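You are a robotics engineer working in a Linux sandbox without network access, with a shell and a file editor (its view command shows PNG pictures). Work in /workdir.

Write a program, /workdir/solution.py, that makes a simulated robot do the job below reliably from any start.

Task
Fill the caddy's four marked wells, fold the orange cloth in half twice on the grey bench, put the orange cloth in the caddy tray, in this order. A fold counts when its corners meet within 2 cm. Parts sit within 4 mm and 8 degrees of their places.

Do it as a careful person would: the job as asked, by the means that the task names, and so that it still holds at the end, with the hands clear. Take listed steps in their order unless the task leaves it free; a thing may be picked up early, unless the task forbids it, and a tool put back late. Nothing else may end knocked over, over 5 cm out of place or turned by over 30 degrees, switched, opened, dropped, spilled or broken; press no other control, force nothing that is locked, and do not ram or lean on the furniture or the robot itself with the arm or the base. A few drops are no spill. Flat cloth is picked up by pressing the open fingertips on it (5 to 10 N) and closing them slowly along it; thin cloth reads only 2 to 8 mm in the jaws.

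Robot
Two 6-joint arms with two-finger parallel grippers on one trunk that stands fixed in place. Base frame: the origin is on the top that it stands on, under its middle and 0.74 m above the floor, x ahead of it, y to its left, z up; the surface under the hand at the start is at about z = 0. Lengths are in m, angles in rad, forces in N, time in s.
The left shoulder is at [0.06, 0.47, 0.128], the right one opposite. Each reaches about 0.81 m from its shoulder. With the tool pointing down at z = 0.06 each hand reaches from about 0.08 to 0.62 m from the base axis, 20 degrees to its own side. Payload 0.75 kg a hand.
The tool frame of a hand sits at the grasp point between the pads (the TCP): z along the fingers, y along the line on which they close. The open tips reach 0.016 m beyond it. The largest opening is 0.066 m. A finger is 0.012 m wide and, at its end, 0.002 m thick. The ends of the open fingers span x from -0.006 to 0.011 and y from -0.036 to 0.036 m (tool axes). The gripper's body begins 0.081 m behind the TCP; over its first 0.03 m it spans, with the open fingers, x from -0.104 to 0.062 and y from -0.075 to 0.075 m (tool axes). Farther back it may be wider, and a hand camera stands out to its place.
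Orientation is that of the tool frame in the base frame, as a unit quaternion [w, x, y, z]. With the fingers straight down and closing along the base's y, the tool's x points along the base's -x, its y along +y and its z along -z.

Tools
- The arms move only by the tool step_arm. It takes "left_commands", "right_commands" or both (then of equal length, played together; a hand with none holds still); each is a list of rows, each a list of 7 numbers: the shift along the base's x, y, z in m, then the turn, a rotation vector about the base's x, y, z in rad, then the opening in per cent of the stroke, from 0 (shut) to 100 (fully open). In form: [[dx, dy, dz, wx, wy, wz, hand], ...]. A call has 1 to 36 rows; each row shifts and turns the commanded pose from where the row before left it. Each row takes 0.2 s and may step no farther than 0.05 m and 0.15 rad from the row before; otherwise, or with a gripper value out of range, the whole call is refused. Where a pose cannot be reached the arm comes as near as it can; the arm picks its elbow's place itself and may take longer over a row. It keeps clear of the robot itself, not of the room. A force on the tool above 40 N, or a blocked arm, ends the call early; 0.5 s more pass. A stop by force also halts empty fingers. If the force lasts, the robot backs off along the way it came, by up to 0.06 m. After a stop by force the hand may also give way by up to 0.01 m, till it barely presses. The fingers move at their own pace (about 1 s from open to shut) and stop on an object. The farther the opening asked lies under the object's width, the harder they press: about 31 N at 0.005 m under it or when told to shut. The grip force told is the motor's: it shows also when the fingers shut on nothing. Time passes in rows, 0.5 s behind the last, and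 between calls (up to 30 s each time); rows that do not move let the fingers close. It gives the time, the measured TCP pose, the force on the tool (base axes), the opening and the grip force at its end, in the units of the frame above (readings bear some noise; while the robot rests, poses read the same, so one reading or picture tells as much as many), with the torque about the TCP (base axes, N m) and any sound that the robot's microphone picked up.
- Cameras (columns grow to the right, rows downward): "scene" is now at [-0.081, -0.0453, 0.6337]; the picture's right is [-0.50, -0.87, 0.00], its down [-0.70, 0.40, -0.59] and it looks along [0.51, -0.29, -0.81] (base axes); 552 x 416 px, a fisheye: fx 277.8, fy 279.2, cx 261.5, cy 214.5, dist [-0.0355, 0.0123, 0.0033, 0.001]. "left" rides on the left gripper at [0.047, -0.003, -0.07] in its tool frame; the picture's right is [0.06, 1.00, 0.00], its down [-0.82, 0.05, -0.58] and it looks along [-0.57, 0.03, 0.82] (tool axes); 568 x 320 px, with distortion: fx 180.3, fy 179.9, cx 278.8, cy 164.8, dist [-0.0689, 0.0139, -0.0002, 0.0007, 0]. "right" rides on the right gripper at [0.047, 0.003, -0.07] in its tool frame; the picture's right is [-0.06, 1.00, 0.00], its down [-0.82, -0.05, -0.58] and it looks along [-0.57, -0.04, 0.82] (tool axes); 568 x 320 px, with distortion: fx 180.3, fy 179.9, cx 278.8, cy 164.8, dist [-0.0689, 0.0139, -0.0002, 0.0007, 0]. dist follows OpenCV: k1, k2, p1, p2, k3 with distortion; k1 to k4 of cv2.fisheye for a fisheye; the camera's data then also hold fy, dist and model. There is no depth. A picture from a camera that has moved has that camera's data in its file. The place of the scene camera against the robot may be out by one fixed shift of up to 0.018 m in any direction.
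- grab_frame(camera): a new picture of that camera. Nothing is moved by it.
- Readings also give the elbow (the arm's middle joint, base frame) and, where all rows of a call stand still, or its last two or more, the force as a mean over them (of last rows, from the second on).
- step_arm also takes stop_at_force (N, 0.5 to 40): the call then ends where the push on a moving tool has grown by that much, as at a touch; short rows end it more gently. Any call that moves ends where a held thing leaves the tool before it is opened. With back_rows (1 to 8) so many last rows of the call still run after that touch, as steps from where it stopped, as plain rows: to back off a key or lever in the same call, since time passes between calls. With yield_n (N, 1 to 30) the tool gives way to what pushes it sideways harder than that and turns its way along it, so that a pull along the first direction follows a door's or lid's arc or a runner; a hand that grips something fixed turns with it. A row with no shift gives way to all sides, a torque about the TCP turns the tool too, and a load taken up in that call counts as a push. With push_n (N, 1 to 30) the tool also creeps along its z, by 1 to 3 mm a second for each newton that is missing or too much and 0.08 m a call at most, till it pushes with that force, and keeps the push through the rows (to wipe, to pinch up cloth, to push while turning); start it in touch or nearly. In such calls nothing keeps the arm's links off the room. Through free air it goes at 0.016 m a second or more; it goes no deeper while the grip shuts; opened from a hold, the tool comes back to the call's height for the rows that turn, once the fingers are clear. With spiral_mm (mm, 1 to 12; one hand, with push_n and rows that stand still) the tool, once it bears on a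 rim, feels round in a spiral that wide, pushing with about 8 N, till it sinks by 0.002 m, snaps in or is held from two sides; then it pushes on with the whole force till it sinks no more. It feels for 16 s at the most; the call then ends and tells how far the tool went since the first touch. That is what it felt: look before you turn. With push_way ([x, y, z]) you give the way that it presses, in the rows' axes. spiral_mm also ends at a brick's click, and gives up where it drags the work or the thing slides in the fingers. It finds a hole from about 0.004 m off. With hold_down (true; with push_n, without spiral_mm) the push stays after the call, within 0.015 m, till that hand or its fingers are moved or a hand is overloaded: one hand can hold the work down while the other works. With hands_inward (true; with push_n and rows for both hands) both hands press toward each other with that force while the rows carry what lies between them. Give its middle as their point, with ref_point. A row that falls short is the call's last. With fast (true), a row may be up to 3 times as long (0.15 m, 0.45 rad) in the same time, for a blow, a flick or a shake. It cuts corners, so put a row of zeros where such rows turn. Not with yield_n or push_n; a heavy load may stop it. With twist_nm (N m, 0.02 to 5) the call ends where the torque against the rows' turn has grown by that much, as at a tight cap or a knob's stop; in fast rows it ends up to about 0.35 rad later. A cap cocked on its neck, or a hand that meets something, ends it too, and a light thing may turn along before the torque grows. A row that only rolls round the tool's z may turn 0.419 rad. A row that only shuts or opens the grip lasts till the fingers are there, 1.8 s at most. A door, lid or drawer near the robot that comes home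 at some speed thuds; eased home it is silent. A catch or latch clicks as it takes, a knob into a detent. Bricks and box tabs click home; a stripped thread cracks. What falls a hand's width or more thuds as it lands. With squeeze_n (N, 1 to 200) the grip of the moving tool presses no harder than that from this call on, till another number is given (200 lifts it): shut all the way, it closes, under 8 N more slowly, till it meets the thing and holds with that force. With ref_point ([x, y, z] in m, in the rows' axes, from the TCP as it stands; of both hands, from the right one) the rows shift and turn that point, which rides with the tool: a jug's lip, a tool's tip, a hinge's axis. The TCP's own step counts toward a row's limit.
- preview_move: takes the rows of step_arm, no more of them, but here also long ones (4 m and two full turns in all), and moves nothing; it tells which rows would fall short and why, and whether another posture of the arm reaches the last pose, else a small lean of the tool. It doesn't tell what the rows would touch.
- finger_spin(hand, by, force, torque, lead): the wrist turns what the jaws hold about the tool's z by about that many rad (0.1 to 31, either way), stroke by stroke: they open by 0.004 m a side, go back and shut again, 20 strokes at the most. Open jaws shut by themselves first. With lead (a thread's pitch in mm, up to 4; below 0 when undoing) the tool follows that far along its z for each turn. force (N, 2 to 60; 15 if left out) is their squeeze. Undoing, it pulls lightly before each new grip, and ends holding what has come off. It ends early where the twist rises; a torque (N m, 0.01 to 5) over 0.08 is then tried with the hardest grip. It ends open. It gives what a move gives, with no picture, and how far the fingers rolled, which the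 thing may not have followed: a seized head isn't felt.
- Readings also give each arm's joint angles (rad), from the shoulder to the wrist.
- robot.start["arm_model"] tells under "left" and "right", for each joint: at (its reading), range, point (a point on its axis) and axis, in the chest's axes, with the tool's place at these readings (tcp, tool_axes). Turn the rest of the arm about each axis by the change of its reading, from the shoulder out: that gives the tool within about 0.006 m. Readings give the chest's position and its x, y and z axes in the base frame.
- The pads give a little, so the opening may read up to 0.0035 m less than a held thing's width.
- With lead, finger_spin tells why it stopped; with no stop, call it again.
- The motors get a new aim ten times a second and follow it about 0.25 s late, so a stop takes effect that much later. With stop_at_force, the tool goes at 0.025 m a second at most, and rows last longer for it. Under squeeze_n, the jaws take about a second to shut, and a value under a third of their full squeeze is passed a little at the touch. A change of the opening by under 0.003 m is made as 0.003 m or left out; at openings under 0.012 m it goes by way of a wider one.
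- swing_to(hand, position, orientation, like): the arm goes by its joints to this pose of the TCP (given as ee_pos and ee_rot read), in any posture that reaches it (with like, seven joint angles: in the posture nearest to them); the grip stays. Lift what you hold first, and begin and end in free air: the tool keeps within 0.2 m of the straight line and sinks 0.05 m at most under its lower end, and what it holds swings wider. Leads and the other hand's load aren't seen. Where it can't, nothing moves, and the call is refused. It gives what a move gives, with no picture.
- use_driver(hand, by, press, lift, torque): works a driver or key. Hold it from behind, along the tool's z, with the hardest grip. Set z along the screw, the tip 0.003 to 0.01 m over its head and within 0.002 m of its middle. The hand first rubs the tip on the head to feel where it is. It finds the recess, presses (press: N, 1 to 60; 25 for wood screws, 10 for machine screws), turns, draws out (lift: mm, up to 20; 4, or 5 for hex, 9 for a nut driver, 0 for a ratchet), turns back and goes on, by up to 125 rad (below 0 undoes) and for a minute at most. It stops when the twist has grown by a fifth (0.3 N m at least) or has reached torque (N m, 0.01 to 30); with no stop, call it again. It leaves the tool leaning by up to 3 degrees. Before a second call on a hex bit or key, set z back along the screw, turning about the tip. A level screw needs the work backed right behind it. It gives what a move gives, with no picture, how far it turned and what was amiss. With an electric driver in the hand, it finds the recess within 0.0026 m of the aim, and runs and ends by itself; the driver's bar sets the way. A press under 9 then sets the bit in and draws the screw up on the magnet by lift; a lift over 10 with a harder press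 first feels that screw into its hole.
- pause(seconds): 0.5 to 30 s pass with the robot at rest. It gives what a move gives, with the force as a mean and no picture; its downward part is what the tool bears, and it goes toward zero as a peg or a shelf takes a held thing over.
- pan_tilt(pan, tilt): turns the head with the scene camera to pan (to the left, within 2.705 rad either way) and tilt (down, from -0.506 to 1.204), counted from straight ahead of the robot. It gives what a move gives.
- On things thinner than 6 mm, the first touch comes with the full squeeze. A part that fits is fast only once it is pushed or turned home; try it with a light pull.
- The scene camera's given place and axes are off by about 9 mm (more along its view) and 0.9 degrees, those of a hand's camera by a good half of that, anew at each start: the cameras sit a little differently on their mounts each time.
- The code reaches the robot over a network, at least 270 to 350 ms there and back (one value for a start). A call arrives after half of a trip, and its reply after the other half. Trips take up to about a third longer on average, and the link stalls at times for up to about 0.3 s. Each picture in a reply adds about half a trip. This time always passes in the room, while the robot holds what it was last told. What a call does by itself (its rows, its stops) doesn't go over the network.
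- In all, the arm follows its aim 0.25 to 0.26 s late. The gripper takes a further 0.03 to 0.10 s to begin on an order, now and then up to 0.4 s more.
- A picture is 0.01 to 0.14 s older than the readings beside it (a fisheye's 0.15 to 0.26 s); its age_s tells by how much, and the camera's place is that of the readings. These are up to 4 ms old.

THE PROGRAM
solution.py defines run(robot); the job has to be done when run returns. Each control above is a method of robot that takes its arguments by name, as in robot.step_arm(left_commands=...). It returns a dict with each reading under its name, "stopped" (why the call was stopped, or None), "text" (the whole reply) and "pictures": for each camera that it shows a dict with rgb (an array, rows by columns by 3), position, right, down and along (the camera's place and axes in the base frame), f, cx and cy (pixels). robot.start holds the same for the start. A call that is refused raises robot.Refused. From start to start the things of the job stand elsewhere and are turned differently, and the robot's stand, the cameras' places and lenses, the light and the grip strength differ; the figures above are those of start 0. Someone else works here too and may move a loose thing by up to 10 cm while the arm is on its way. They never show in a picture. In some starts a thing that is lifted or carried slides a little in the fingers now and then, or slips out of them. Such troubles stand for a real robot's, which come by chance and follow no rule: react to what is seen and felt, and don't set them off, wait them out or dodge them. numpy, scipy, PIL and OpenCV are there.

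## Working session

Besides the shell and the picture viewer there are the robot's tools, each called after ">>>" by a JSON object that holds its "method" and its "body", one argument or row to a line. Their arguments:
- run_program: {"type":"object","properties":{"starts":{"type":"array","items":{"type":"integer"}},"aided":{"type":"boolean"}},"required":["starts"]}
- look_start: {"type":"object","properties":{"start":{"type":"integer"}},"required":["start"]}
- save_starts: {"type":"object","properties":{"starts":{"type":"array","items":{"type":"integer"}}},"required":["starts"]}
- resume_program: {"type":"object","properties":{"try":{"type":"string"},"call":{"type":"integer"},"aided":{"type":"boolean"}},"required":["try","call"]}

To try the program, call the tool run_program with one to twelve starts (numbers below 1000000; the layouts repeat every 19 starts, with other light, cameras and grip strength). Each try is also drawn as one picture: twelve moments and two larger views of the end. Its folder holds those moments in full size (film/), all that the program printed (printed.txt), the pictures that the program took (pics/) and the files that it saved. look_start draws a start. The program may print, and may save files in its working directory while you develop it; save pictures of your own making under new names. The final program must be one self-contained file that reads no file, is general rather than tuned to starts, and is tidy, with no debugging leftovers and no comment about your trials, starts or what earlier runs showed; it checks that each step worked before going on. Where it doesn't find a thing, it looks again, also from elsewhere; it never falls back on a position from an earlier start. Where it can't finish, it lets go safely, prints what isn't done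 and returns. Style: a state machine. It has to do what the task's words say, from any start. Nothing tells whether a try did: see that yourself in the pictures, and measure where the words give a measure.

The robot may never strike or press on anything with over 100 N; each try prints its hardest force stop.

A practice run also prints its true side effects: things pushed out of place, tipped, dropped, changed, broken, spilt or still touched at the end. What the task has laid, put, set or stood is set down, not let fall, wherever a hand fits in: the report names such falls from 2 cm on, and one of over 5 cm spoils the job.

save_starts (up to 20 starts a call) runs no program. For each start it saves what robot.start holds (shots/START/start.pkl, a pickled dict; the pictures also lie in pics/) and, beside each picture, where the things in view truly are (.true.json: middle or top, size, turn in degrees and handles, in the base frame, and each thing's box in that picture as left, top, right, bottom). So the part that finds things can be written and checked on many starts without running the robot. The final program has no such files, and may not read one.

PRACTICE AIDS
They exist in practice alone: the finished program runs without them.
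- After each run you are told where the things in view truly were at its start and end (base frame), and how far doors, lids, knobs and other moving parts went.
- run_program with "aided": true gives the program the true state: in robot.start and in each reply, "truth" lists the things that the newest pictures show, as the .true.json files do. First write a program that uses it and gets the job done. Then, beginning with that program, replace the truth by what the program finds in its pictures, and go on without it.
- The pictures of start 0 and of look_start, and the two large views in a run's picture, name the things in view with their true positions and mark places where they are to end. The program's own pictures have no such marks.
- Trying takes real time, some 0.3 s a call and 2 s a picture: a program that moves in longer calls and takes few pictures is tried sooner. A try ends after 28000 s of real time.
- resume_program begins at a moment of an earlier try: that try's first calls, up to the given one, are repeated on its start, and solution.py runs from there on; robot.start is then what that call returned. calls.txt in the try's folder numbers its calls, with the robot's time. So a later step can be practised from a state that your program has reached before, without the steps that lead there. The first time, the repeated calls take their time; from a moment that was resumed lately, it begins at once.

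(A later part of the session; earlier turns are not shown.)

>>> {"method": "run_program", "body": {
  "starts": [2,4,6,7,9,13,14,3,16,17,1,10],
  "aided": true
}}

```text
start 2: the program ran to its end; ended at 545 s after 296 calls; force stops 0; side effects: none; picture: runs/082_start2/film.png
truly, at the start (base frame, m): teal caddy middle [0.348, -0.215, 0.014], turned -91.0 degrees; small spray bottle middle [0.213, 0.121, 0.05], turned -128.0 degrees; lens brush middle [0.494, -0.028, 0.048], turned 159.0 degrees; swab tube middle [0.298, -0.034, 0.04], turned 46.0 degrees; air duster can middle [0.218, -0.021, 0.05], turned -30.0 degrees; orange cloth middle [0.363, 0.215, 0.019], its own corners [[0.291, 0.273, 0.012], [0.35, 0.22, 0.001], [0.323, 0.176, 0.025], [0.419, 0.305, 0.001]], 29% lying open; grey bench top [0.341, -0.025, 0.0], turned -90.0 degrees; caddy tray top [0.321, -0.214, 0.004], turned -91.0 degrees; white panel meter middle [0.326, -0.36, 0.021], turned -90.0 degrees; black panel meter middle [0.246, -0.36, 0.021], turned -90.0 degrees; grey panel meter middle [0.406, -0.36, 0.021], turned -90.0 degrees; yellow patch lead middle [0.325, 0.434, 0.003]; red mushroom head middle [0.364, -0.438, 0.013], turned -90.0 degrees; black pointer knob middle [0.298, -0.438, 0.01], turned -90.0 degrees; purple patch lead middle [0.237, 0.434, 0.003]; blue pointer knob middle [0.237, -0.438, 0.01], turned -90.0 degrees
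truly, at the end (base frame, m): teal caddy middle [0.348, -0.215, 0.014], turned -91.0 degrees; small spray bottle middle [0.448, -0.142, 0.054], turned -137.0 degrees; lens brush middle [0.447, -0.191, 0.052], turned 155.0 degrees; swab tube middle [0.447, -0.236, 0.044], turned 24.0 degrees; air duster can middle [0.446, -0.288, 0.054], turned -43.0 degrees; orange cloth middle [0.306, -0.239, 0.011], its own corners [[0.374, -0.178, 0.007], [0.363, -0.193, 0.025], [0.345, -0.158, 0.018], [0.384, -0.18, 0.005]], 27% lying open; grey bench top [0.341, -0.025, 0.0], turned -90.0 degrees; caddy tray top [0.321, -0.214, 0.004], turned -91.0 degrees; blue pointer knob middle [0.237, -0.438, 0.01], turned -90.0 degrees; black pointer knob middle [0.298, -0.438, 0.01], turned -90.0 degrees; black panel meter middle [0.246, -0.36, 0.021], turned -90.0 degrees; purple patch lead middle [0.237, 0.434, 0.003]; purple network plug middle [0.217, 0.57, 0.007], turned 0.0 degrees; red mushroom head middle [0.364, -0.438, 0.013], turned -90.0 degrees; purple network plug middle [0.259, 0.57, 0.007], turned 0.0 degrees; white panel meter middle [0.326, -0.36, 0.021], turned -90.0 degrees
Done.

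start 4: the program ran to its end; ended at 647 s after 361 calls; force stops 0; side effects: none; picture: runs/082_start4/film.png
truly, at the start (base frame, m): teal caddy middle [0.451, -0.165, 0.014], turned -95.0 degrees; small spray bottle middle [0.354, 0.017, 0.05], turned -80.0 degrees; lens brush middle [0.122, 0.057, 0.048], turned -86.0 degrees; swab tube middle [0.27, -0.082, 0.04], turned 108.0 degrees; air duster can middle [0.193, -0.052, 0.05], turned -31.0 degrees; orange cloth middle [0.366, 0.173, 0.019], its own corners [[0.302, 0.259, 0.037], [0.348, 0.176, 0.001], [0.317, 0.125, 0.022], [0.415, 0.273, 0.001]], 30% lying open; grey bench top [0.341, -0.025, 0.0], turned -90.0 degrees; caddy tray top [0.423, -0.163, 0.004], turned -95.0 degrees; white panel meter middle [0.326, -0.36, 0.021], turned -90.0 degrees; black panel meter middle [0.246, -0.36, 0.021], turned -90.0 degrees; grey panel meter middle [0.406, -0.36, 0.021], turned -90.0 degrees; yellow patch lead middle [0.326, 0.434, 0.003]; red mushroom head middle [0.364, -0.438, 0.013], turned -90.0 degrees; black pointer knob middle [0.298, -0.438, 0.01], turned -90.0 degrees; purple patch lead middle [0.238, 0.434, 0.003]; blue pointer knob middle [0.237, -0.438, 0.01], turned -90.0 degrees
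truly, at the end (base frame, m): teal caddy middle [0.451, -0.165, 0.014], turned -95.0 degrees; small spray bottle middle [0.555, -0.099, 0.054], turned -102.0 degrees; lens brush middle [0.551, -0.149, 0.052], turned -148.0 degrees; swab tube middle [0.548, -0.193, 0.044], turned 53.0 degrees; air duster can middle [0.543, -0.245, 0.054], turned -44.0 degrees; orange cloth middle [0.399, -0.178, 0.012], its own corners [[0.458, -0.129, 0.025], [0.406, -0.162, 0.012], [0.45, -0.112, 0.007], [0.454, -0.128, 0.006]], 23% lying open; grey bench top [0.341, -0.025, 0.0], turned -90.0 degrees; caddy tray top [0.423, -0.163, 0.004], turned -95.0 degrees; blue pointer knob middle [0.237, -0.438, 0.01], turned -90.0 degrees; black pointer knob middle [0.298, -0.438, 0.01], turned -90.0 degrees; black panel meter middle [0.246, -0.36, 0.021], turned -90.0 degrees; purple network plug middle [0.217, 0.569, 0.007], turned 0.0 degrees; purple network plug middle [0.259, 0.569, 0.007], turned 0.0 degrees; purple patch lead middle [0.238, 0.434, 0.003]; red mushroom head middle [0.364, -0.438, 0.013], turned -90.0 degrees; white panel meter middle [0.326, -0.36, 0.021], turned -90.0 degrees
Done.

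start 6: the program ran to its end; ended at 587 s after 321 calls; force stops 0; side effects: none; picture: runs/082_start6/film.png
truly, at the start (base frame, m): teal caddy middle [0.351, -0.202, 0.014], turned -87.0 degrees; small spray bottle middle [0.246, 0.113, 0.05], turned -42.0 degrees; lens brush middle [0.192, -0.036, 0.048], turned 141.0 degrees; swab tube middle [0.257, 0.042, 0.04], turned 126.0 degrees; air duster can middle [0.351, -0.013, 0.05], turned -143.0 degrees; orange cloth middle [0.371, 0.163, 0.02], its own corners [[0.313, 0.24, 0.009], [0.35, 0.162, 0.001], [0.325, 0.119, 0.01], [0.447, 0.228, 0.001]], 27% lying open; grey bench top [0.341, -0.025, 0.0], turned -90.0 degrees; caddy tray top [0.323, -0.204, 0.004], turned -87.0 degrees; grey panel meter middle [0.406, -0.36, 0.021], turned -90.0 degrees; white panel meter middle [0.326, -0.36, 0.021], turned -90.0 degrees; black panel meter middle [0.246, -0.36, 0.021], turned -90.0 degrees; red mushroom head middle [0.364, -0.438, 0.013], turned -90.0 degrees; black pointer knob middle [0.298, -0.438, 0.01], turned -90.0 degrees; yellow stop collar middle [0.441, -0.443, 0.005], turned -90.0 degrees; blue pointer knob middle [0.237, -0.438, 0.01], turned -90.0 degrees; yellow patch lead middle [0.326, 0.434, 0.003]
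truly, at the end (base frame, m): teal caddy middle [0.351, -0.202, 0.014], turned -87.0 degrees; small spray bottle middle [0.447, -0.123, 0.054], turned -83.0 degrees; lens brush middle [0.448, -0.171, 0.052], turned 141.0 degrees; swab tube middle [0.451, -0.217, 0.044], turned 114.0 degrees; air duster can middle [0.453, -0.271, 0.054], turned -139.0 degrees; orange cloth middle [0.313, -0.212, 0.01], its own corners [[0.351, -0.136, 0.015], [0.384, -0.155, 0.005], [0.393, -0.164, 0.015], [0.353, -0.136, 0.012]], 29% lying open; grey bench top [0.341, -0.025, 0.0], turned -90.0 degrees; caddy tray top [0.323, -0.204, 0.004], turned -87.0 degrees; blue pointer knob middle [0.237, -0.438, 0.01], turned -90.0 degrees; black pointer knob middle [0.298, -0.438, 0.01], turned -90.0 degrees; black panel meter middle [0.246, -0.36, 0.021], turned -90.0 degrees; purple network plug middle [0.217, 0.569, 0.007], turned 0.0 degrees; purple patch lead middle [0.238, 0.434, 0.003]; white panel meter middle [0.326, -0.36, 0.021], turned -90.0 degrees; red mushroom head middle [0.364, -0.438, 0.013], turned -90.0 degrees; purple network plug middle [0.259, 0.569, 0.007], turned 0.0 degrees
Done.

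start 7: the program ran to its end; ended at 602 s after 338 calls; force stops 1, the hardest at 40 N; side effects: none; picture: runs/082_start7/film.png
truly, at the start (base frame, m): teal caddy middle [0.529, -0.148, 0.014], turned 85.0 degrees; small spray bottle middle [0.457, 0.096, 0.05], turned 63.0 degrees; lens brush middle [0.273, -0.11, 0.048], turned 42.0 degrees; swab tube middle [0.235, -0.026, 0.04], turned -132.0 degrees; air duster can middle [0.123, -0.139, 0.05], turned 26.0 degrees; orange cloth middle [0.307, 0.12, 0.019], its own corners [[0.244, 0.206, 0.03], [0.286, 0.12, 0.001], [0.255, 0.084, 0.006], [0.375, 0.183, 0.001]], 26% lying open; grey bench top [0.341, -0.025, 0.0], turned -90.0 degrees; caddy tray top [0.557, -0.151, 0.004], turned 85.0 degrees; white panel meter middle [0.326, -0.36, 0.021], turned -90.0 degrees; black panel meter middle [0.246, -0.36, 0.021], turned -90.0 degrees; grey panel meter middle [0.406, -0.36, 0.021], turned -90.0 degrees; yellow patch lead middle [0.326, 0.434, 0.003]; purple patch lead middle [0.238, 0.434, 0.003]; black pointer knob middle [0.298, -0.438, 0.01], turned -90.0 degrees; red mushroom head middle [0.364, -0.438, 0.013], turned -90.0 degrees; blue pointer knob middle [0.237, -0.438, 0.01], turned -90.0 degrees
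truly, at the end (base frame, m): teal caddy middle [0.529, -0.148, 0.014], turned 85.0 degrees; small spray bottle middle [0.425, -0.211, 0.054], turned 40.0 degrees; lens brush middle [0.428, -0.164, 0.052], turned 46.0 degrees; swab tube middle [0.434, -0.117, 0.044], turned -123.0 degrees; air duster can middle [0.438, -0.065, 0.054], turned 11.0 degrees; orange cloth middle [0.544, -0.151, 0.011], its own corners [[0.598, -0.073, 0.007], [0.584, -0.072, 0.02], [0.592, -0.074, 0.006], [0.595, -0.088, 0.006]], 24% lying open; grey bench top [0.341, -0.025, 0.0], turned -90.0 degrees; caddy tray top [0.557, -0.151, 0.004], turned 85.0 degrees; blue pointer knob middle [0.237, -0.438, 0.01], turned -90.0 degrees; black pointer knob middle [0.298, -0.438, 0.01], turned -90.0 degrees; purple network plug middle [0.217, 0.569, 0.007], turned 0.0 degrees; purple network plug middle [0.259, 0.569, 0.007], turned 0.0 degrees; black panel meter middle [0.246, -0.36, 0.021], turned -90.0 degrees; purple patch lead middle [0.238, 0.434, 0.003]; red mushroom head middle [0.364, -0.438, 0.013], turned -90.0 degrees; yellow network plug middle [0.305, 0.569, 0.007], turned 0.0 degrees
Done.

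start 9: the program ran to its end; ended at 627 s after 353 calls; force stops 1, the hardest at 40 N; side effects: none; picture: runs/082_start9/film.png
truly, at the start (base frame, m): teal caddy middle [0.327, -0.187, 0.014], turned -86.0 degrees; small spray bottle middle [0.492, -0.134, 0.05], turned 58.0 degrees; lens brush middle [0.098, -0.083, 0.048], turned -86.0 degrees; swab tube middle [0.178, 0.065, 0.04], turned 120.0 degrees; air duster can middle [0.498, -0.023, 0.05], turned -6.0 degrees; orange cloth middle [0.371, 0.208, 0.02], its own corners [[0.322, 0.284, 0.006], [0.36, 0.205, 0.001], [0.314, 0.182, 0.006], [0.446, 0.281, 0.001]], 24% lying open; grey bench top [0.341, -0.025, 0.0], turned -90.0 degrees; caddy tray top [0.299, -0.188, 0.004], turned -86.0 degrees; white panel meter middle [0.326, -0.36, 0.021], turned -90.0 degrees; black panel meter middle [0.246, -0.36, 0.021], turned -90.0 degrees; grey panel meter middle [0.406, -0.36, 0.021], turned -90.0 degrees; red mushroom head middle [0.364, -0.438, 0.013], turned -90.0 degrees; black pointer knob middle [0.298, -0.438, 0.01], turned -90.0 degrees; blue pointer knob middle [0.237, -0.438, 0.01], turned -90.0 degrees; yellow stop collar middle [0.441, -0.443, 0.005], turned -90.0 degrees; yellow patch lead middle [0.326, 0.434, 0.003]
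truly, at the end (base frame, m): teal caddy middle [0.327, -0.187, 0.014], turned -86.0 degrees; small spray bottle middle [0.421, -0.106, 0.054], turned 42.0 degrees; lens brush middle [0.423, -0.154, 0.052], turned -106.0 degrees; swab tube middle [0.427, -0.2, 0.044], turned 104.0 degrees; air duster can middle [0.43, -0.252, 0.054], turned 25.0 degrees; orange cloth middle [0.297, -0.209, 0.01], its own corners [[0.367, -0.197, 0.005], [0.345, -0.142, 0.015], [0.35, -0.143, 0.016], [0.357, -0.154, 0.005]], 26% lying open; grey bench top [0.341, -0.025, 0.0], turned -90.0 degrees; caddy tray top [0.299, -0.188, 0.004], turned -86.0 degrees; blue pointer knob middle [0.237, -0.438, 0.01], turned -90.0 degrees; black pointer knob middle [0.298, -0.438, 0.01], turned -90.0 degrees; black panel meter middle [0.246, -0.36, 0.021], turned -90.0 degrees; purple patch lead middle [0.238, 0.434, 0.003]; purple network plug middle [0.217, 0.569, 0.007], turned 0.0 degrees; purple network plug middle [0.259, 0.569, 0.007], turned 0.0 degrees; red mushroom head middle [0.364, -0.438, 0.013], turned -90.0 degrees; white panel meter middle [0.326, -0.36, 0.021], turned -90.0 degrees
Done.

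start 13: the program ran to its end; ended at 599 s after 330 calls; force stops 0; side effects: none; picture: runs/082_start13/film.png
truly, at the start (base frame, m): teal caddy middle [0.327, -0.2, 0.014], turned -80.0 degrees; small spray bottle middle [0.532, -0.025, 0.05], turned 106.0 degrees; lens brush middle [0.347, -0.007, 0.048], turned 149.0 degrees; swab tube middle [0.129, 0.016, 0.04], turned 85.0 degrees; air duster can middle [0.246, 0.084, 0.05], turned -63.0 degrees; orange cloth middle [0.363, 0.21, 0.019], its own corners [[0.277, 0.269, 0.035], [0.343, 0.215, 0.001], [0.331, 0.155, 0.029], [0.383, 0.319, 0.001]], 29% lying open; grey bench top [0.341, -0.025, 0.0], turned -90.0 degrees; caddy tray top [0.3, -0.205, 0.004], turned -80.0 degrees; white panel meter middle [0.326, -0.36, 0.021], turned -90.0 degrees; grey panel meter middle [0.406, -0.36, 0.021], turned -90.0 degrees; black panel meter middle [0.246, -0.36, 0.021], turned -90.0 degrees; red mushroom head middle [0.364, -0.438, 0.013], turned -90.0 degrees; black pointer knob middle [0.298, -0.438, 0.01], turned -90.0 degrees; blue pointer knob middle [0.237, -0.438, 0.01], turned -90.0 degrees; yellow patch lead middle [0.326, 0.434, 0.003]; yellow stop collar middle [0.441, -0.443, 0.005], turned -90.0 degrees
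truly, at the end (base frame, m): teal caddy middle [0.327, -0.2, 0.014], turned -80.0 degrees; small spray bottle middle [0.41, -0.108, 0.054], turned 64.0 degrees; lens brush middle [0.419, -0.158, 0.052], turned 179.0 degrees; swab tube middle [0.427, -0.202, 0.044], turned 16.0 degrees; air duster can middle [0.436, -0.253, 0.054], turned -58.0 degrees; orange cloth middle [0.295, -0.219, 0.011], its own corners [[0.329, -0.141, 0.014], [0.335, -0.147, 0.007], [0.331, -0.13, 0.005], [0.331, -0.147, 0.025]], 24% lying open; grey bench top [0.341, -0.025, 0.0], turned -90.0 degrees; caddy tray top [0.3, -0.205, 0.004], turned -80.0 degrees; blue pointer knob middle [0.237, -0.438, 0.01], turned -90.0 degrees; black pointer knob middle [0.298, -0.438, 0.01], turned -90.0 degrees; black panel meter middle [0.246, -0.36, 0.021], turned -90.0 degrees; purple network plug middle [0.217, 0.569, 0.007], turned 0.0 degrees; purple patch lead middle [0.238, 0.434, 0.003]; red mushroom head middle [0.364, -0.438, 0.013], turned -90.0 degrees; purple network plug middle [0.259, 0.569, 0.007], turned 0.0 degrees; white panel meter middle [0.326, -0.36, 0.021], turned -90.0 degrees
Done.

start 14: the program ran to its end; ended at 702 s after 365 calls; force stops 0; side effects: none; picture: runs/082_start14/film.png
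truly, at the start (base frame, m): teal caddy middle [0.295, -0.151, 0.014], turned -90.0 degrees; small spray bottle middle [0.337, 0.062, 0.05], turned -97.0 degrees; lens brush middle [0.397, 0.099, 0.048], turned -120.0 degrees; swab tube middle [0.52, -0.001, 0.04], turned 117.0 degrees; air duster can middle [0.23, 0.008, 0.05], turned 141.0 degrees; orange cloth middle [0.381, 0.261, 0.02], its own corners [[0.3, 0.298, 0.019], [0.354, 0.262, 0.003], [0.353, 0.197, 0.015], [0.416, 0.362, 0.001]], 28% lying open; grey bench top [0.341, 0.025, 0.0], turned -90.0 degrees; caddy tray top [0.267, -0.151, 0.004], turned -90.0 degrees; white panel meter middle [0.326, -0.31, 0.021], turned -90.0 degrees; grey panel meter middle [0.406, -0.31, 0.021], turned -90.0 degrees; black panel meter middle [0.246, -0.31, 0.021], turned -90.0 degrees; red mushroom head middle [0.364, -0.388, 0.013], turned -90.0 degrees; black pointer knob middle [0.298, -0.388, 0.01], turned -90.0 degrees; blue pointer knob middle [0.237, -0.388, 0.01], turned -90.0 degrees; yellow stop collar middle [0.441, -0.393, 0.005], turned -90.0 degrees; yellow patch lead middle [0.326, 0.484, 0.003]
truly, at the end (base frame, m): teal caddy middle [0.295, -0.151, 0.014], turned -90.0 degrees; small spray bottle middle [0.393, -0.076, 0.054], turned -122.0 degrees; lens brush middle [0.393, -0.126, 0.052], turned -152.0 degrees; swab tube middle [0.393, -0.171, 0.044], turned 25.0 degrees; air duster can middle [0.392, -0.223, 0.054], turned 139.0 degrees; orange cloth middle [0.26, -0.149, 0.011], its own corners [[0.32, -0.085, 0.024], [0.303, -0.088, 0.028], [0.32, -0.071, 0.008], [0.306, -0.088, 0.006]], 25% lying open; grey bench top [0.341, 0.025, 0.0], turned -90.0 degrees; caddy tray top [0.267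, -0.151, 0.004], turned -90.0 degrees; purple patch lead middle [0.238, 0.484, 0.003]; blue pointer knob middle [0.237, -0.388, 0.01], turned -90.0 degrees; black pointer knob middle [0.298, -0.388, 0.01], turned -90.0 degrees; red mushroom head middle [0.364, -0.388, 0.013], turned -90.0 degrees; yellow patch lead middle [0.326, 0.484, 0.003]; purple network plug middle [0.217, 0.619, 0.007], turned 0.0 degrees; purple network plug middle [0.259, 0.619, 0.007], turned 0.0 degrees; black panel meter middle [0.246, -0.31, 0.021], turned -90.0 degrees
Done.

start 3: the program ran to its end; ended at 607 s after 330 calls; force stops 0; side effects: none; picture: runs/082_start3/film.png
truly, at the start (base frame, m): teal caddy middle [0.516, -0.179, 0.014], turned 108.0 degrees; small spray bottle middle [0.201, -0.143, 0.05], turned -166.0 degrees; lens brush middle [0.18, -0.049, 0.048], turned 2.0 degrees; swab tube middle [0.533, -0.012, 0.04], turned 11.0 degrees; air duster can middle [0.358, 0.005, 0.05], turned -92.0 degrees; orange cloth middle [0.323, 0.14, 0.02], its own corners [[0.249, 0.206, 0.016], [0.293, 0.138, 0.003], [0.28, 0.088, 0.001], [0.392, 0.219, 0.001]], 27% lying open; grey bench top [0.341, -0.025, 0.0], turned -90.0 degrees; caddy tray top [0.542, -0.171, 0.004], turned 108.0 degrees; grey panel meter middle [0.406, -0.36, 0.021], turned -90.0 degrees; white panel meter middle [0.326, -0.36, 0.021], turned -90.0 degrees; black panel meter middle [0.246, -0.36, 0.021], turned -90.0 degrees; red mushroom head middle [0.364, -0.438, 0.013], turned -90.0 degrees; black pointer knob middle [0.298, -0.438, 0.01], turned -90.0 degrees; yellow stop collar middle [0.441, -0.443, 0.005], turned -90.0 degrees; blue pointer knob middle [0.237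, -0.438, 0.01], turned -90.0 degrees; yellow patch lead middle [0.325, 0.434, 0.003]
truly, at the end (base frame, m): teal caddy middle [0.516, -0.179, 0.014], turned 108.0 degrees; small spray bottle middle [0.446, -0.28, 0.054], turned -163.0 degrees; lens brush middle [0.43, -0.233, 0.052], turned 16.0 degrees; swab tube middle [0.416, -0.188, 0.044], turned 51.0 degrees; air duster can middle [0.399, -0.138, 0.054], turned -152.0 degrees; orange cloth middle [0.542, -0.195, 0.011], its own corners [[0.603, -0.107, 0.005], [0.603, -0.11, 0.008], [0.575, -0.119, 0.015], [0.518, -0.144, 0.014]], 27% lying open; grey bench top [0.341, -0.025, 0.0], turned -90.0 degrees; caddy tray top [0.542, -0.171, 0.004], turned 108.0 degrees; purple network plug middle [0.217, 0.57, 0.007], turned 0.0 degrees; blue pointer knob middle [0.237, -0.438, 0.01], turned -90.0 degrees; purple network plug middle [0.259, 0.57, 0.007], turned 0.0 degrees; purple patch lead middle [0.237, 0.434, 0.003]; black pointer knob middle [0.298, -0.438, 0.01], turned -90.0 degrees; yellow network plug middle [0.305, 0.57, 0.007], turned 0.0 degrees; black panel meter middle [0.246, -0.36, 0.021], turned -90.0 degrees; red mushroom head middle [0.364, -0.438, 0.013], turned -90.0 degrees
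Done.

start 16: the program ran to its end; ended at 696 s after 376 calls; force stops 0; side effects: none; picture: runs/082_start16/film.png
truly, at the start (base frame, m): teal caddy middle [0.321, -0.179, 0.014], turned -85.0 degrees; small spray bottle middle [0.227, 0.073, 0.05], turned 87.0 degrees; lens brush middle [0.358, -0.008, 0.048], turned -159.0 degrees; swab tube middle [0.427, -0.011, 0.04], turned 175.0 degrees; air duster can middle [0.141, -0.033, 0.05], turned -3.0 degrees; orange cloth middle [0.388, 0.184, 0.019], its own corners [[0.3, 0.239, 0.022], [0.367, 0.189, 0.001], [0.359, 0.126, 0.012], [0.447, 0.275, 0.001]], 29% lying open; grey bench top [0.341, -0.025, 0.0], turned -90.0 degrees; caddy tray top [0.294, -0.181, 0.004], turned -85.0 degrees; grey panel meter middle [0.406, -0.36, 0.021], turned -90.0 degrees; white panel meter middle [0.326, -0.36, 0.021], turned -90.0 degrees; black panel meter middle [0.246, -0.36, 0.021], turned -90.0 degrees; red mushroom head middle [0.364, -0.438, 0.013], turned -90.0 degrees; black pointer knob middle [0.298, -0.438, 0.01], turned -90.0 degrees; yellow stop collar middle [0.441, -0.443, 0.005], turned -90.0 degrees; blue pointer knob middle [0.237, -0.438, 0.01], turned -90.0 degrees; yellow patch lead middle [0.326, 0.434, 0.003]
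truly, at the end (base frame, m): teal caddy middle [0.321, -0.179, 0.014], turned -85.0 degrees; small spray bottle middle [0.414, -0.097, 0.054], turned 37.0 degrees; lens brush middle [0.417, -0.147, 0.052], turned -128.0 degrees; swab tube middle [0.421, -0.191, 0.044], turned -128.0 degrees; air duster can middle [0.425, -0.243, 0.054], turned -17.0 degrees; orange cloth middle [0.295, -0.183, 0.01], its own corners [[0.354, -0.123, 0.012], [0.342, -0.122, 0.028], [0.362, -0.107, 0.009], [0.361, -0.118, 0.007]], 26% lying open; grey bench top [0.341, -0.025, 0.0], turned -90.0 degrees; caddy tray top [0.294, -0.181, 0.004], turned -85.0 degrees; blue pointer knob middle [0.237, -0.438, 0.01], turned -90.0 degrees; black pointer knob middle [0.298, -0.438, 0.01], turned -90.0 degrees; black panel meter middle [0.246, -0.36, 0.021], turned -90.0 degrees; purple network plug middle [0.217, 0.569, 0.007], turned 0.0 degrees; purple patch lead middle [0.238, 0.434, 0.003]; purple network plug middle [0.259, 0.569, 0.007], turned 0.0 degrees; red mushroom head middle [0.364, -0.438, 0.013], turned -90.0 degrees; white panel meter middle [0.326, -0.36, 0.021], turned -90.0 degrees
Done.

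start 17: the program ran to its end; ended at 671 s after 373 calls; force stops 1, the hardest at 40 N; side effects: none; picture: runs/082_start17/film.png
truly, at the start (base frame, m): teal caddy middle [0.307, -0.144, 0.014], turned -79.0 degrees; small spray bottle middle [0.519, -0.038, 0.05], turned -24.0 degrees; lens brush middle [0.255, 0.113, 0.048], turned 115.0 degrees; swab tube middle [0.304, 0.053, 0.04], turned -46.0 degrees; air duster can middle [0.209, 0.048, 0.05], turned 170.0 degrees; orange cloth middle [0.393, 0.251, 0.02], its own corners [[0.309, 0.291, 0.01], [0.362, 0.243, 0.001], [0.367, 0.22, 0.011], [0.486, 0.321, 0.001]], 27% lying open; grey bench top [0.341, 0.025, 0.0], turned -90.0 degrees; caddy tray top [0.28, -0.149, 0.004], turned -79.0 degrees; white panel meter middle [0.326, -0.31, 0.021], turned -90.0 degrees; black panel meter middle [0.246, -0.31, 0.021], turned -90.0 degrees; grey panel meter middle [0.406, -0.31, 0.021], turned -90.0 degrees; red mushroom head middle [0.364, -0.388, 0.013], turned -90.0 degrees; black pointer knob middle [0.298, -0.388, 0.01], turned -90.0 degrees; yellow patch lead middle [0.326, 0.484, 0.003]; blue pointer knob middle [0.237, -0.388, 0.01], turned -90.0 degrees; purple patch lead middle [0.238, 0.484, 0.003]
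truly, at the end (base frame, m): teal caddy middle [0.307, -0.144, 0.014], turned -79.0 degrees; small spray bottle middle [0.389, -0.051, 0.054], turned -23.0 degrees; lens brush middle [0.399, -0.099, 0.052], turned 93.0 degrees; swab tube middle [0.407, -0.146, 0.044], turned -54.0 degrees; air duster can middle [0.418, -0.196, 0.054], turned 170.0 degrees; orange cloth middle [0.269, -0.158, 0.01], its own corners [[0.327, -0.078, 0.009], [0.309, -0.089, 0.025], [0.308, -0.081, 0.008], [0.309, -0.097, 0.006]], 27% lying open; grey bench top [0.341, 0.025, 0.0], turned -90.0 degrees; caddy tray top [0.28, -0.149, 0.004], turned -79.0 degrees; purple patch lead middle [0.238, 0.484, 0.003]; blue pointer knob middle [0.237, -0.388, 0.01], turned -90.0 degrees; black pointer knob middle [0.298, -0.388, 0.01], turned -90.0 degrees; purple network plug middle [0.217, 0.619, 0.007], turned 0.0 degrees; red mushroom head middle [0.364, -0.388, 0.013], turned -90.0 degrees; yellow patch lead middle [0.326, 0.484, 0.003]; purple network plug middle [0.259, 0.619, 0.007], turned 0.0 degrees; black panel meter middle [0.246, -0.31, 0.021], turned -90.0 degrees
Done.

start 1: the program ran to its end; ended at 569 s after 303 calls; force stops 1, the hardest at 40 N; side effects: none; picture: runs/082_start1/film.png
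truly, at the start (base frame, m): teal caddy middle [0.331, -0.209, 0.014], turned -90.0 degrees; small spray bottle middle [0.506, -0.073, 0.05], turned 97.0 degrees; lens brush middle [0.165, 0.079, 0.048], turned -91.0 degrees; swab tube middle [0.363, 0.021, 0.04], turned -113.0 degrees; air duster can middle [0.18, -0.006, 0.05], turned 16.0 degrees; orange cloth middle [0.342, 0.165, 0.018], its own corners [[0.298, 0.245, 0.008], [0.333, 0.169, 0.001], [0.292, 0.124, 0.022], [0.395, 0.254, 0.001]], 27% lying open; grey bench top [0.341, -0.025, 0.0], turned -90.0 degrees; caddy tray top [0.303, -0.209, 0.004], turned -90.0 degrees; white panel meter middle [0.326, -0.36, 0.021], turned -90.0 degrees; black panel meter middle [0.246, -0.36, 0.021], turned -90.0 degrees; grey panel meter middle [0.406, -0.36, 0.021], turned -90.0 degrees; red mushroom head middle [0.364, -0.438, 0.013], turned -90.0 degrees; black pointer knob middle [0.298, -0.438, 0.01], turned -90.0 degrees; blue pointer knob middle [0.237, -0.438, 0.01], turned -90.0 degrees; yellow stop collar middle [0.441, -0.443, 0.005], turned -90.0 degrees; yellow patch lead middle [0.326, 0.434, 0.003]
truly, at the end (base frame, m): teal caddy middle [0.331, -0.209, 0.014], turned -90.0 degrees; small spray bottle middle [0.429, -0.136, 0.054], turned 86.0 degrees; lens brush middle [0.429, -0.184, 0.052], turned -42.0 degrees; swab tube middle [0.429, -0.23, 0.044], turned -162.0 degrees; air duster can middle [0.428, -0.282, 0.054], turned 2.0 degrees; orange cloth middle [0.307, -0.214, 0.01], its own corners [[0.382, -0.167, 0.006], [0.375, -0.156, 0.007], [0.37, -0.151, 0.022], [0.377, -0.152, 0.005]], 25% lying open; grey bench top [0.341, -0.025, 0.0], turned -90.0 degrees; caddy tray top [0.303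, -0.209, 0.004], turned -90.0 degrees; blue pointer knob middle [0.237, -0.438, 0.01], turned -90.0 degrees; black pointer knob middle [0.298, -0.438, 0.01], turned -90.0 degrees; black panel meter middle [0.246, -0.36, 0.021], turned -90.0 degrees; purple patch lead middle [0.238, 0.434, 0.003]; purple network plug middle [0.217, 0.569, 0.007], turned 0.0 degrees; red mushroom head middle [0.364, -0.438, 0.013], turned -90.0 degrees; white panel meter middle [0.326, -0.36, 0.021], turned -90.0 degrees; purple network plug middle [0.259, 0.569, 0.007], turned 0.0 degrees
Done.

start 10: the program ran to its end; ended at 637 s after 343 calls; force stops 1, the hardest at 40 N; side effects: none; picture: runs/082_start10/film.png
truly, at the start (base frame, m): teal caddy middle [0.433, -0.151, 0.014], turned 77.0 degrees; small spray bottle middle [0.457, 0.091, 0.05], turned 85.0 degrees; lens brush middle [0.229, -0.024, 0.048], turned 118.0 degrees; swab tube middle [0.326, 0.013, 0.04], turned 76.0 degrees; air duster can middle [0.192, 0.044, 0.05], turned -169.0 degrees; orange cloth middle [0.395, 0.181, 0.017], its own corners [[0.3, 0.232, 0.005], [0.365, 0.179, 0.001], [0.414, 0.127, 0.039], [0.449, 0.285, 0.001]], 33% lying open; grey bench top [0.341, -0.025, 0.0], turned -90.0 degrees; caddy tray top [0.459, -0.157, 0.004], turned 77.0 degrees; white panel meter middle [0.326, -0.36, 0.021], turned -90.0 degrees; grey panel meter middle [0.406, -0.36, 0.021], turned -90.0 degrees; black panel meter middle [0.246, -0.36, 0.021], turned -90.0 degrees; red mushroom head middle [0.364, -0.438, 0.013], turned -90.0 degrees; black pointer knob middle [0.298, -0.438, 0.01], turned -90.0 degrees; blue pointer knob middle [0.237, -0.438, 0.01], turned -90.0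 degrees; yellow stop collar middle [0.441, -0.443, 0.005], turned -90.0 degrees; yellow patch lead middle [0.325, 0.434, 0.003]
truly, at the end (base frame, m): teal caddy middle [0.433, -0.151, 0.014], turned 77.0 degrees; small spray bottle middle [0.319, -0.2, 0.054], turned 59.0 degrees; lens brush middle [0.331, -0.153, 0.052], turned 99.0 degrees; swab tube middle [0.341, -0.107, 0.044], turned 125.0 degrees; air duster can middle [0.353, -0.057, 0.054], turned 170.0 degrees; orange cloth middle [0.431, -0.149, 0.011], its own corners [[0.496, -0.104, 0.013], [0.462, -0.097, 0.023], [0.453, -0.058, 0.03], [0.46, -0.071, 0.009]], 27% lying open; grey bench top [0.341, -0.025, 0.0], turned -90.0 degrees; caddy tray top [0.459, -0.157, 0.004], turned 77.0 degrees; blue pointer knob middle [0.237, -0.438, 0.01], turned -90.0 degrees; purple network plug middle [0.217, 0.57, 0.007], turned 0.0 degrees; purple network plug middle [0.259, 0.57, 0.007], turned 0.0 degrees; black pointer knob middle [0.298, -0.438, 0.01], turned -90.0 degrees; purple patch lead middle [0.237, 0.434, 0.003]; black panel meter middle [0.246, -0.36, 0.021], turned -90.0 degrees; yellow network plug middle [0.305, 0.57, 0.007], turned 0.0 degrees; red mushroom head middle [0.364, -0.438, 0.013], turned -90.0 degrees
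Done.
```

```bash
cd /workdir; cp -r dev dev_082; python tmp/q.py 082 | sed -E 's/low([012])\/[^ ]*/low\1/g'; cd tmp; python g7.py 082 2>&1 | head -120
```

```text
--1: #115 A0.3 dragF #129 A0.64 dragN #143 A0.78 #158 PINCH221 spread #176 A1.06 #191 PINCH235 low1 low1 low1 #214 **FOLD1[16,18] #219 A0.54 turn-89[ #228 A0.54 [16,18] #244 PINCH88 bare0.0 low0 low0 low0 #265 **FOLD2[1,9,11,16,16,23] #270 A0.28 turn-8[ #279 A0.27 [2,10,10,16,17,23] #292 CARRY #300 **END[4,13,15,16,18,25]
--2: #111 A0.32 dragF #125 A0.33 dragN #139 A0.59 #154 PINCH235 spread #171 A0.99 #186 PINCH224 low1 low1 low1 #209 **FOLD1[21,57] #214 A0.56 turn-85[ #223 A0.55 [21,57] #239 PINCH82 bare0.0 low1 low1 low1 #260 **FOLD2[16,24,29,32,38,42] #265 A0.27 #277 CARRY #285 **END[12,30,30,37,37,42] #293 **END[10,25,31,36,39,46]
--3: #135 A0.3 dragF #149 A0.6 dragN #163 A1.03 #180 PINCH244 low0 spread #201 A1.02 #216 PINCH234 low1 low1 low1 #239 **FOLD1[6,11] #244 A0.52 turn-91[ #253 A0.51 [6,7] #270 PINCH78 bare0.0 low1 low1 low1 #293 **FOLD2[4,31,34,61] #298 A0.28 turn18[ #307 A0.28 [4,31,34,60] #319 CARRY #327 **END[4,30,32,62]
--4: #123 A0.31 dragF #137 A0.51 dragN #151 A0.75 dragF #165 A0.76 dragN #176 A0.66 dragN #190 A0.76 #206 PINCH249 spread #224 A0.95 #239 PINCH213 low1 low0 low1 #262 **FOLD1[12,39] #267 A0.49 turn-94[ #276 A0.47 [11,37] turn-7[ #285 A0.47 [12,37] #301 PINCH61 bare0.08 low0 low0 low1 #324 **FOLD2[14,19,24,65,68] #329 A0.26 turn-13[ #338 A0.26 [15,20,24,65,68] #350 CARRY #358 **END[16,19,26,59,62,66]
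--6: #119 A0.28 dragF #133 A0.53 dragN #147 A0.45 dragF #160 A0.71 #176 PINCH228 spread #194 A0.98 #209 PINCH244 low1 low1 low1 #232 **FOLD1[11,21] #237 A0.5 turn-86[ #246 A0.48 [10,22] #263 PINCH86 bare0.0 low1 low1 low1 #284 **FOLD2[6,21,23,29,34,39] #289 A0.26 turn0[ #298 A0.26 [7,20,22,29,34,40] #310 CARRY #318 **END[3,16,37,39,48,50]
--7: #132 A0.27 dragF #146 A0.46 dragN #160 A0.61 dragF #174 A0.65 #190 PINCH208 spread #208 A0.93 #223 PINCH211 low1 low1 low1 #245 **FOLD1[11,12] #250 A0.51 turn-91[ #259 A0.51 [11,12] #275 PINCH79 bare0.0 low1 low1 low1 #298 **FOLD2[4,11,11,24,25,26] #303 A0.27 turn-7[ #312 A0.27 [4,9,11,23,24,24] #327 CARRY #335 **END[6,14,15,16,19,23]
--9: #139 A0.27 dragF #147!!stopped in row 3 (left hand): the force on the too #151 A0.27 dragN #165 A0.26 dragF #179 A0.74 #197 PINCH166 spread #215 A0.91 #230 PINCH206 low1 low1 low1 #253 **FOLD1[15,45] #258 A0.5 turn-98[ #267 A0.48 [14,46] turn-6[ #276 A0.48 [14,46] #292 PINCH57 bare0.0 low1 low1 low1 #316 **FOLD2[8,9,17,44,48,54] #321 A0.26 turn-8[ #330 A0.26 [7,13,17,45,51,56] #342 CARRY #350 **END[5,17,19,44,57,60]
--10: #140 A0.38 dragF #154 A0.55 dragN #168 A0.52 dragF #181 A0.63 #197 PINCH216 spread #215 A1.02 #231 PINCH218 low1 low0 low1 #253 **FOLD1[14,22] #258 A0.51 turn-96[ #267 A0.51 [13,22] #283 PINCH75 bare0.0 low1 low1 low1 #305 **FOLD2[26,27,28,31,31,37] #310 A0.27 turn-25[ #319 A0.27 [27,28,28,30,34,39] #332 CARRY #340 **END[25,29,36,40,48,65]
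--13: #144 A0.29 dragF #158 A0.39 dragN #172 A0.5 #187 PINCH234 spread #205 A0.98 #220 PINCH233 low1 low1 low1 #243 **FOLD1[9,11] #248 A0.49 turn-90[ #257 A0.49 [8,12] #272 PINCH68 bare0.0 low1 low1 low1 #293 **FOLD2[3,10,10,12,16,19] #298 A0.25 turn9[ #307 A0.25 [3,10,10,11,15,18] #319 CARRY #327 **END[11,12,14,17,18,26]
--14: #178 A0.3 dragF #192 A0.43 dragN #206 A0.54 #221 PINCH228 spread #239 A1.05 #254 PINCH230 low1 low1 low1 #276 **FOLD1[3,21] #281 A0.54 turn-90[ #290 A0.53 [4,22] #305 PINCH76 bare0.0 low1 low1 low1 #328 **FOLD2[12,16,16,20,22,22] #333 A0.27 turn-15[ #342 A0.27 [12,18,19,21,22,25] #354 CARRY #362 **END[17,21,22,22,23,31]
--16: #182 A0.29 dragF #196 A0.41 dragN #210 A0.49 #229 PINCH234 spread #247 A0.99 #263 PINCH217 low1 low1 low1 #286 **FOLD1[5,12] #291 A0.53 turn-102[ #300 A0.51 [5,12] #316 PINCH85 bare0.0 low1 low1 low1 #339 **FOLD2[9,9,14,17,20,24] #344 A0.26 turn-15[ #353 A0.26 [9,9,16,18,21,26] #365 CARRY #373 **END[9,11,18,20,28,31]
--17: #181 A0.3 dragF #195 A0.37 dragN #209 A0.56 #225 PINCH223 spread #244 A0.99 #259 PINCH223 low1 low1 low1 #281 **FOLD1[13,15] #286 A0.51 turn-95[ #295 A0.5 [13,15] #312 PINCH88 bare0.0 low1 low1 low1 #335 **FOLD2[7,17,18,19,24,25] #340 A0.27 turn-1[ #349 A0.28 [7,17,18,19,24,24] #362 CARRY #370 **END[16,18,19,20,26,26]
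-- 1 sense 1 PINCH 235 [17, 18] ['0.78', '0.96'] yaw -2
  194 short  up-lo (156   1 102) (153   9  86) lo moved (  0   0   0) (  0   0   0) tip-lo (158 -13  98)(152  26  90)
       AIM [300. 102. 0.] 180 
       LOWER 1 [] ['[-14,-11,2]', '[11,-2,6]']
       AIM [285. 106. 0.] 176 
  197 high   up-lo ( 93  -5  69) ( 74   2  66) lo moved (  0   0   0) ( -2   0   0) tip-lo ( 94 -19  67)( 74  18  64)
       AIM [285. 106. 0.] 176 
       LOWER 1 [] ['[-8,-7,2]', '[3,0,6]']
       AIM [285. 103. 0.] 178 
  200 high   up-lo ( 56  -1  37) ( 43   4  32) lo moved (  0   0   0) ( -3   0   0) tip-lo ( 56 -19  36)( 43  18  29)
       AIM [285. 103. 0.] 178 
       LOWER 1 [] ['[-2,2,2]', '[-2,4,6]']
       AIM [283. 97. 0.] -180 
  205 down   up-lo ( 30  -1  16) ( 30   4  19) lo moved (  1   0   0) (-13   0   0) tip-lo ( 24 -24  13)( 33  15  14)
  207 free   up-lo ( 19   3  15) ( 16  11  15) lo moved (  0   3   0) (-14   4  -1) 
  212 opened up-lo ( 14   4  12) (  1  12  12) lo moved (  4   4   0) (-11   5  -3) 
  214 ironed up-lo ( 12   5  10) (  4  12  14) lo moved ( -4   3   0) (-16   1  -2) 
  214 FOLD1  up-lo ( 12   5  10) (  4  12  14) lo moved ( -4   3   0) (-16   1  -2) 
-- 2 sense 1 PINCH 224 [20, 7] ['0.38', '0.83'] yaw -5
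  189 short  up-lo (131  19 105) (128  25  92) lo moved (  0   0   0) (  0   0   0) tip-lo (139 -10  98)(127  29 100)
       AIM [295. 83. 0.] 180 
       LOWER 1 [] ['[-5,-4,4]', '[3,6,5]']
       AIM [300. 84. 0.] 179 
  192 high   up-lo ( 76   8  71) ( 82  12  52) lo moved (  3  -1   0) ( -6  -3   0) tip-lo ( 84 -23  64)( 80  16  58)
       AIM [300. 84. 0.] 179 
       LOWER 1 [] ['[-3,0,4]', '[2,5,5]']
       AIM [298. 81. 0.] 178 
  195 high   up-lo ( 39   5  44) ( 53  10  30) lo moved (  6  -3  -1) (-12  -7   0) tip-lo ( 49 -26  37)( 52  13  35)
       AIM [298. 81. 0.] 178 
       LOWER 1 [] ['[-1,5,3]', '[0,4,5]']
       AIM [296. 75. 0.] 177 
  200 down   up-lo ( 25   6  18) ( 46   6   8) lo moved ( -4  -6  -3) (-37  -9   0) tip-lo ( 32 -33  14)( 44   6  12)
  202 free   up-lo (  2 -16   3) ( 56  -2  -3) lo moved ( -5 -13  -2) (-37 -15   0) 
  207 opened up-lo ( -5 -23   3) ( 58   2  -2) lo moved ( -2 -13  -3) (-33 -16  -1) 
  209 ironed up-lo ( -3 -21   2) ( 57   4  -1) lo moved ( -9 -13  -2) (-36 -19  -1) 
  209 FOLD1  up-lo ( -3 -21   2) ( 57   4  -1) lo moved ( -9 -13  -2) (-36 -19  -1) 
-- 3 sense 1 PINCH 234 [19, 22] ['0.83', '0.89'] yaw 3
  219 short  up-lo (161 -23 122) (153   4  83) lo moved (  0   0   0) (  0   0   0) tip-lo (161 -34  95)(157   7  89)
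       AIM [303. 122. 0.] 180 
       LOWER 1 [] ['[4,10,1]', '[23,-3,3]']
       AIM [267. 124. 0.] 178 
  222 high   up-lo ( 72 -25  95) ( 57  10  69) lo moved (  0   0   0) (  0   0   0) tip-lo ( 76 -37  69)( 58  10  67)
       AIM [267. 124. 0.] 178 
       LOWER 1 [] ['[0,3,1]', '[7,7,3]']
       AIM [277. 122. 0.] -180 
  225 high   up-lo ( 36 -21  61) ( 36  15  37) lo moved (  0   0   0) (  0   0   0) tip-lo ( 46 -32  36)( 39  12  33)
       AIM [277. 122. 0.] -180 
       LOWER 1 [] ['[-1,1,1]', '[-1,13,3]']
       AIM [282. 120. 0.] -178 
  230 down   up-lo (  5 -17  32) ( 13  23  24) lo moved ( -1   0   0) (  0   0   0) tip-lo ( 25 -31  14)( 24  13  17)
  232 free   up-lo (  0  -6   3) (  4  13   5) lo moved ( -2   0   0) (  0  -1   0) 
  237 opened up-lo (  0  -6   2) ( -2  14   1) lo moved (  4   0   0) (  5  -2  -1) 
  239 ironed up-lo (  0  -6   3) ( -3  11   1) lo moved ( -2   1   0) (  4  -1  -1) 
  239 FOLD1  up-lo (  0  -6   3) ( -3  11   1) lo moved ( -2   1   0) (  4  -1  -1) 
-- 4 sense 1 PINCH 213 [16, 24] ['0.92', '0.3'] yaw 15
  242 short  up-lo (154  -4  89) ( 79 -33  89) lo moved (  0   0   0) (  0   0   0) tip-lo (153 -28  91)( 93 -12  94)
       AIM [301. 138. 0.] 180 
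       LOWER 1 [] ['[-10,-4,7]', '[22,42,1]']
       AIM [308. 106. 0.] -174 
  245 high   up-lo ( 88  -7  58) ( 38 -46  68) lo moved (  1   0   0) (  0   0   0) tip-lo ( 87 -33  62)( 50 -25  66)
       AIM [308. 106. 0.] -174 
       LOWER 0 [] ['[-2,4,7]', '[19,45,1]']
       AIM [306. 101. 0.] -172 
  248 high   up-lo ( 49  -2  27) (  5 -44  38) lo moved (  1   0   0) (  0   0   0) tip-lo ( 46 -30  32)( 16 -22  37)
       AIM [306. 101. 0.] -172 
       LOWER 1 [] ['[3,10,7]', '[24,49,1]']
       AIM [301. 96. 0.] -172 
  253 down   up-lo ( 22   1   4) (-22 -42  14) lo moved (  4  -4   0) ( -1  -2   2) tip-lo ( 12 -27   9)(-11 -22  16)
  255 free   up-lo ( 12   4  -4) (-18 -33   4) lo moved (  2  -4   0) ( -1  -2   0) 
  260 opened up-lo ( 11   2  -5) (-13 -34   4) lo moved (  7  -4   0) (  1  -2   1) 
  262 ironed up-lo ( 12   2  -4) (-18 -34   0) lo moved (  1  -3  -1) (  1  -3   0) 
  262 FOLD1  up-lo ( 12   2  -4) (-18 -34   0) lo moved (  1  -3  -1) (  1  -3   0) 
-- 6 sense 1 PINCH 244 [20, 4] ['0.93', '0.79'] yaw -6
  212 short  up-lo (151  19 106) (136  26 101) lo moved (  0   0   0) (  0   0   0) tip-lo (150  15  89)(135  40  86)
       AIM [299. 103. 0.] 180 
       LOWER 1 [] ['[0,-14,12]', '[-2,5,6]']
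       AIM [293. 95. 0.] -178 
  215 high   up-lo ( 76   0  74) ( 86   8  78) lo moved (  5  -2  -1) ( -6  -4   0) tip-lo ( 80  -6  57)( 88  20  62)
       AIM [293. 95. 0.] -178 
       LOWER 1 [] ['[3,-6,11]', '[-3,4,6]']
       AIM [292. 89. 0.] -179 
  218 high   up-lo ( 37  -7  42) ( 55   0  46) lo moved (  9  -8  -1) (-16 -11   0) tip-lo ( 43 -14  27)( 61  14  33)
       AIM [292. 89. 0.] -179 
       LOWER 1 [] ['[3,-1,11]', '[-17,2,6]']
       AIM [295. 81. 0.] -179 
  223 down   up-lo (  8  -4  17) ( 41  -4  21) lo moved ( 11 -17  -1) (-27 -20   0) tip-lo ( 20 -14   5)( 50  14  13)
  225 free   up-lo (  0 -11   6) ( 26  -4   4) lo moved (  6 -19  -1) (-29 -23   0) 
  230 opened up-lo ( -5 -11  -1) ( 21  -5   6) lo moved (  9 -18  -3) (-26 -23   0) 
  232 ironed up-lo ( -3 -10   4) ( 21  -6   4) lo moved (  3 -21  -3) (-32 -28   0) 
  232 FOLD1  up-lo ( -3 -10   4) ( 21  -6   4) lo moved (  3 -21  -3) (-32 -28   0) 
-- 7 sense 1 PINCH 211 [21, 22] ['0.93', '0.87'] yaw 1
  226 short  up-lo (161   4  95) (144   3  89) lo moved (  0   0   0) (  0   0   0) tip-lo (162 -17  94)(147  26  92)
       AIM [304. 140. 0.] 180 
       LOWER 1 [] ['[-10,3,3]', '[-3,3,1]']
       AIM [293. 130. 0.] -179 
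  229 high   up-lo ( 88  -5  67) ( 82  -9  69) lo moved (  1   0   0) ( -1   0   0) tip-lo ( 89 -29  67)( 86  15  66)
       AIM [293. 130. 0.] -179 
       LOWER 1 [] ['[-4,5,3]', '[-2,2,1]']
       AIM [289. 130. 0.] -178 
  232 high   up-lo ( 51  -4  32) ( 45  -9  39) lo moved (  1   0   0) ( -2   0   0) tip-lo ( 52 -29  33)( 50  16  37)
       AIM [289. 130. 0.] -178 
       LOWER 1 [] ['[0,8,3]', '[-2,2,1]']
       AIM [287. 129. 0.] -178 
  236 down   up-lo ( 28  -1  13) ( 25  -8  17) lo moved (  2  -1   0) ( -8  -1   0) tip-lo ( 22 -30  13)( 29  17  18)
  238 free   up-lo ( 17   0   0) ( 12  -1   3) lo moved (  1   0   0) ( -8   0   0) 
  243 opened up-lo ( 10  -4   1) (  9   2   4) lo moved (  5   1  -1) ( -5   2   0) 
  245 ironed up-lo ( 11  -4   3) (  9   4   6) lo moved ( -1   0  -1) (-10  -3   0) 
  245 FOLD1  up-lo ( 11  -4   3) (  9   4   6) lo moved ( -1   0  -1) (-10  -3   0) 
-- 9 sense 1 PINCH 206 [20, 20] ['0.56', '0.96'] yaw 9
  233 short  up-lo (113 -36 100) (138 -35  92) lo moved (  0   0   0) (  0   0   0) tip-lo (116 -62  97)(142 -17  90)
       AIM [300. 129. 0.] 180 
       LOWER 1 [] ['[-2,-9,1]', '[-3,-1,4]']
       AIM [307. 152. 0.] 176 
  236 high   up-lo ( 77 -16  69) ( 78 -11  77) lo moved ( -3   1   0) (  2  -1   0) tip-lo ( 79 -43  68)( 84   5  73)
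       AIM [307. 152. 0.] 176 
       LOWER 1 [] ['[-4,-7,1]', '[0,-5,4]']
       AIM [305. 154. 0.] 176 
  239 high   up-lo ( 54  -7  40) ( 35  -2  30) lo moved (-14   5   0) (  7   0   0) tip-lo ( 54 -36  38)( 42  16  27)
       AIM [305. 154. 0.] 176 
       LOWER 1 [] ['[-4,-5,1]', '[1,-9,4]']
```

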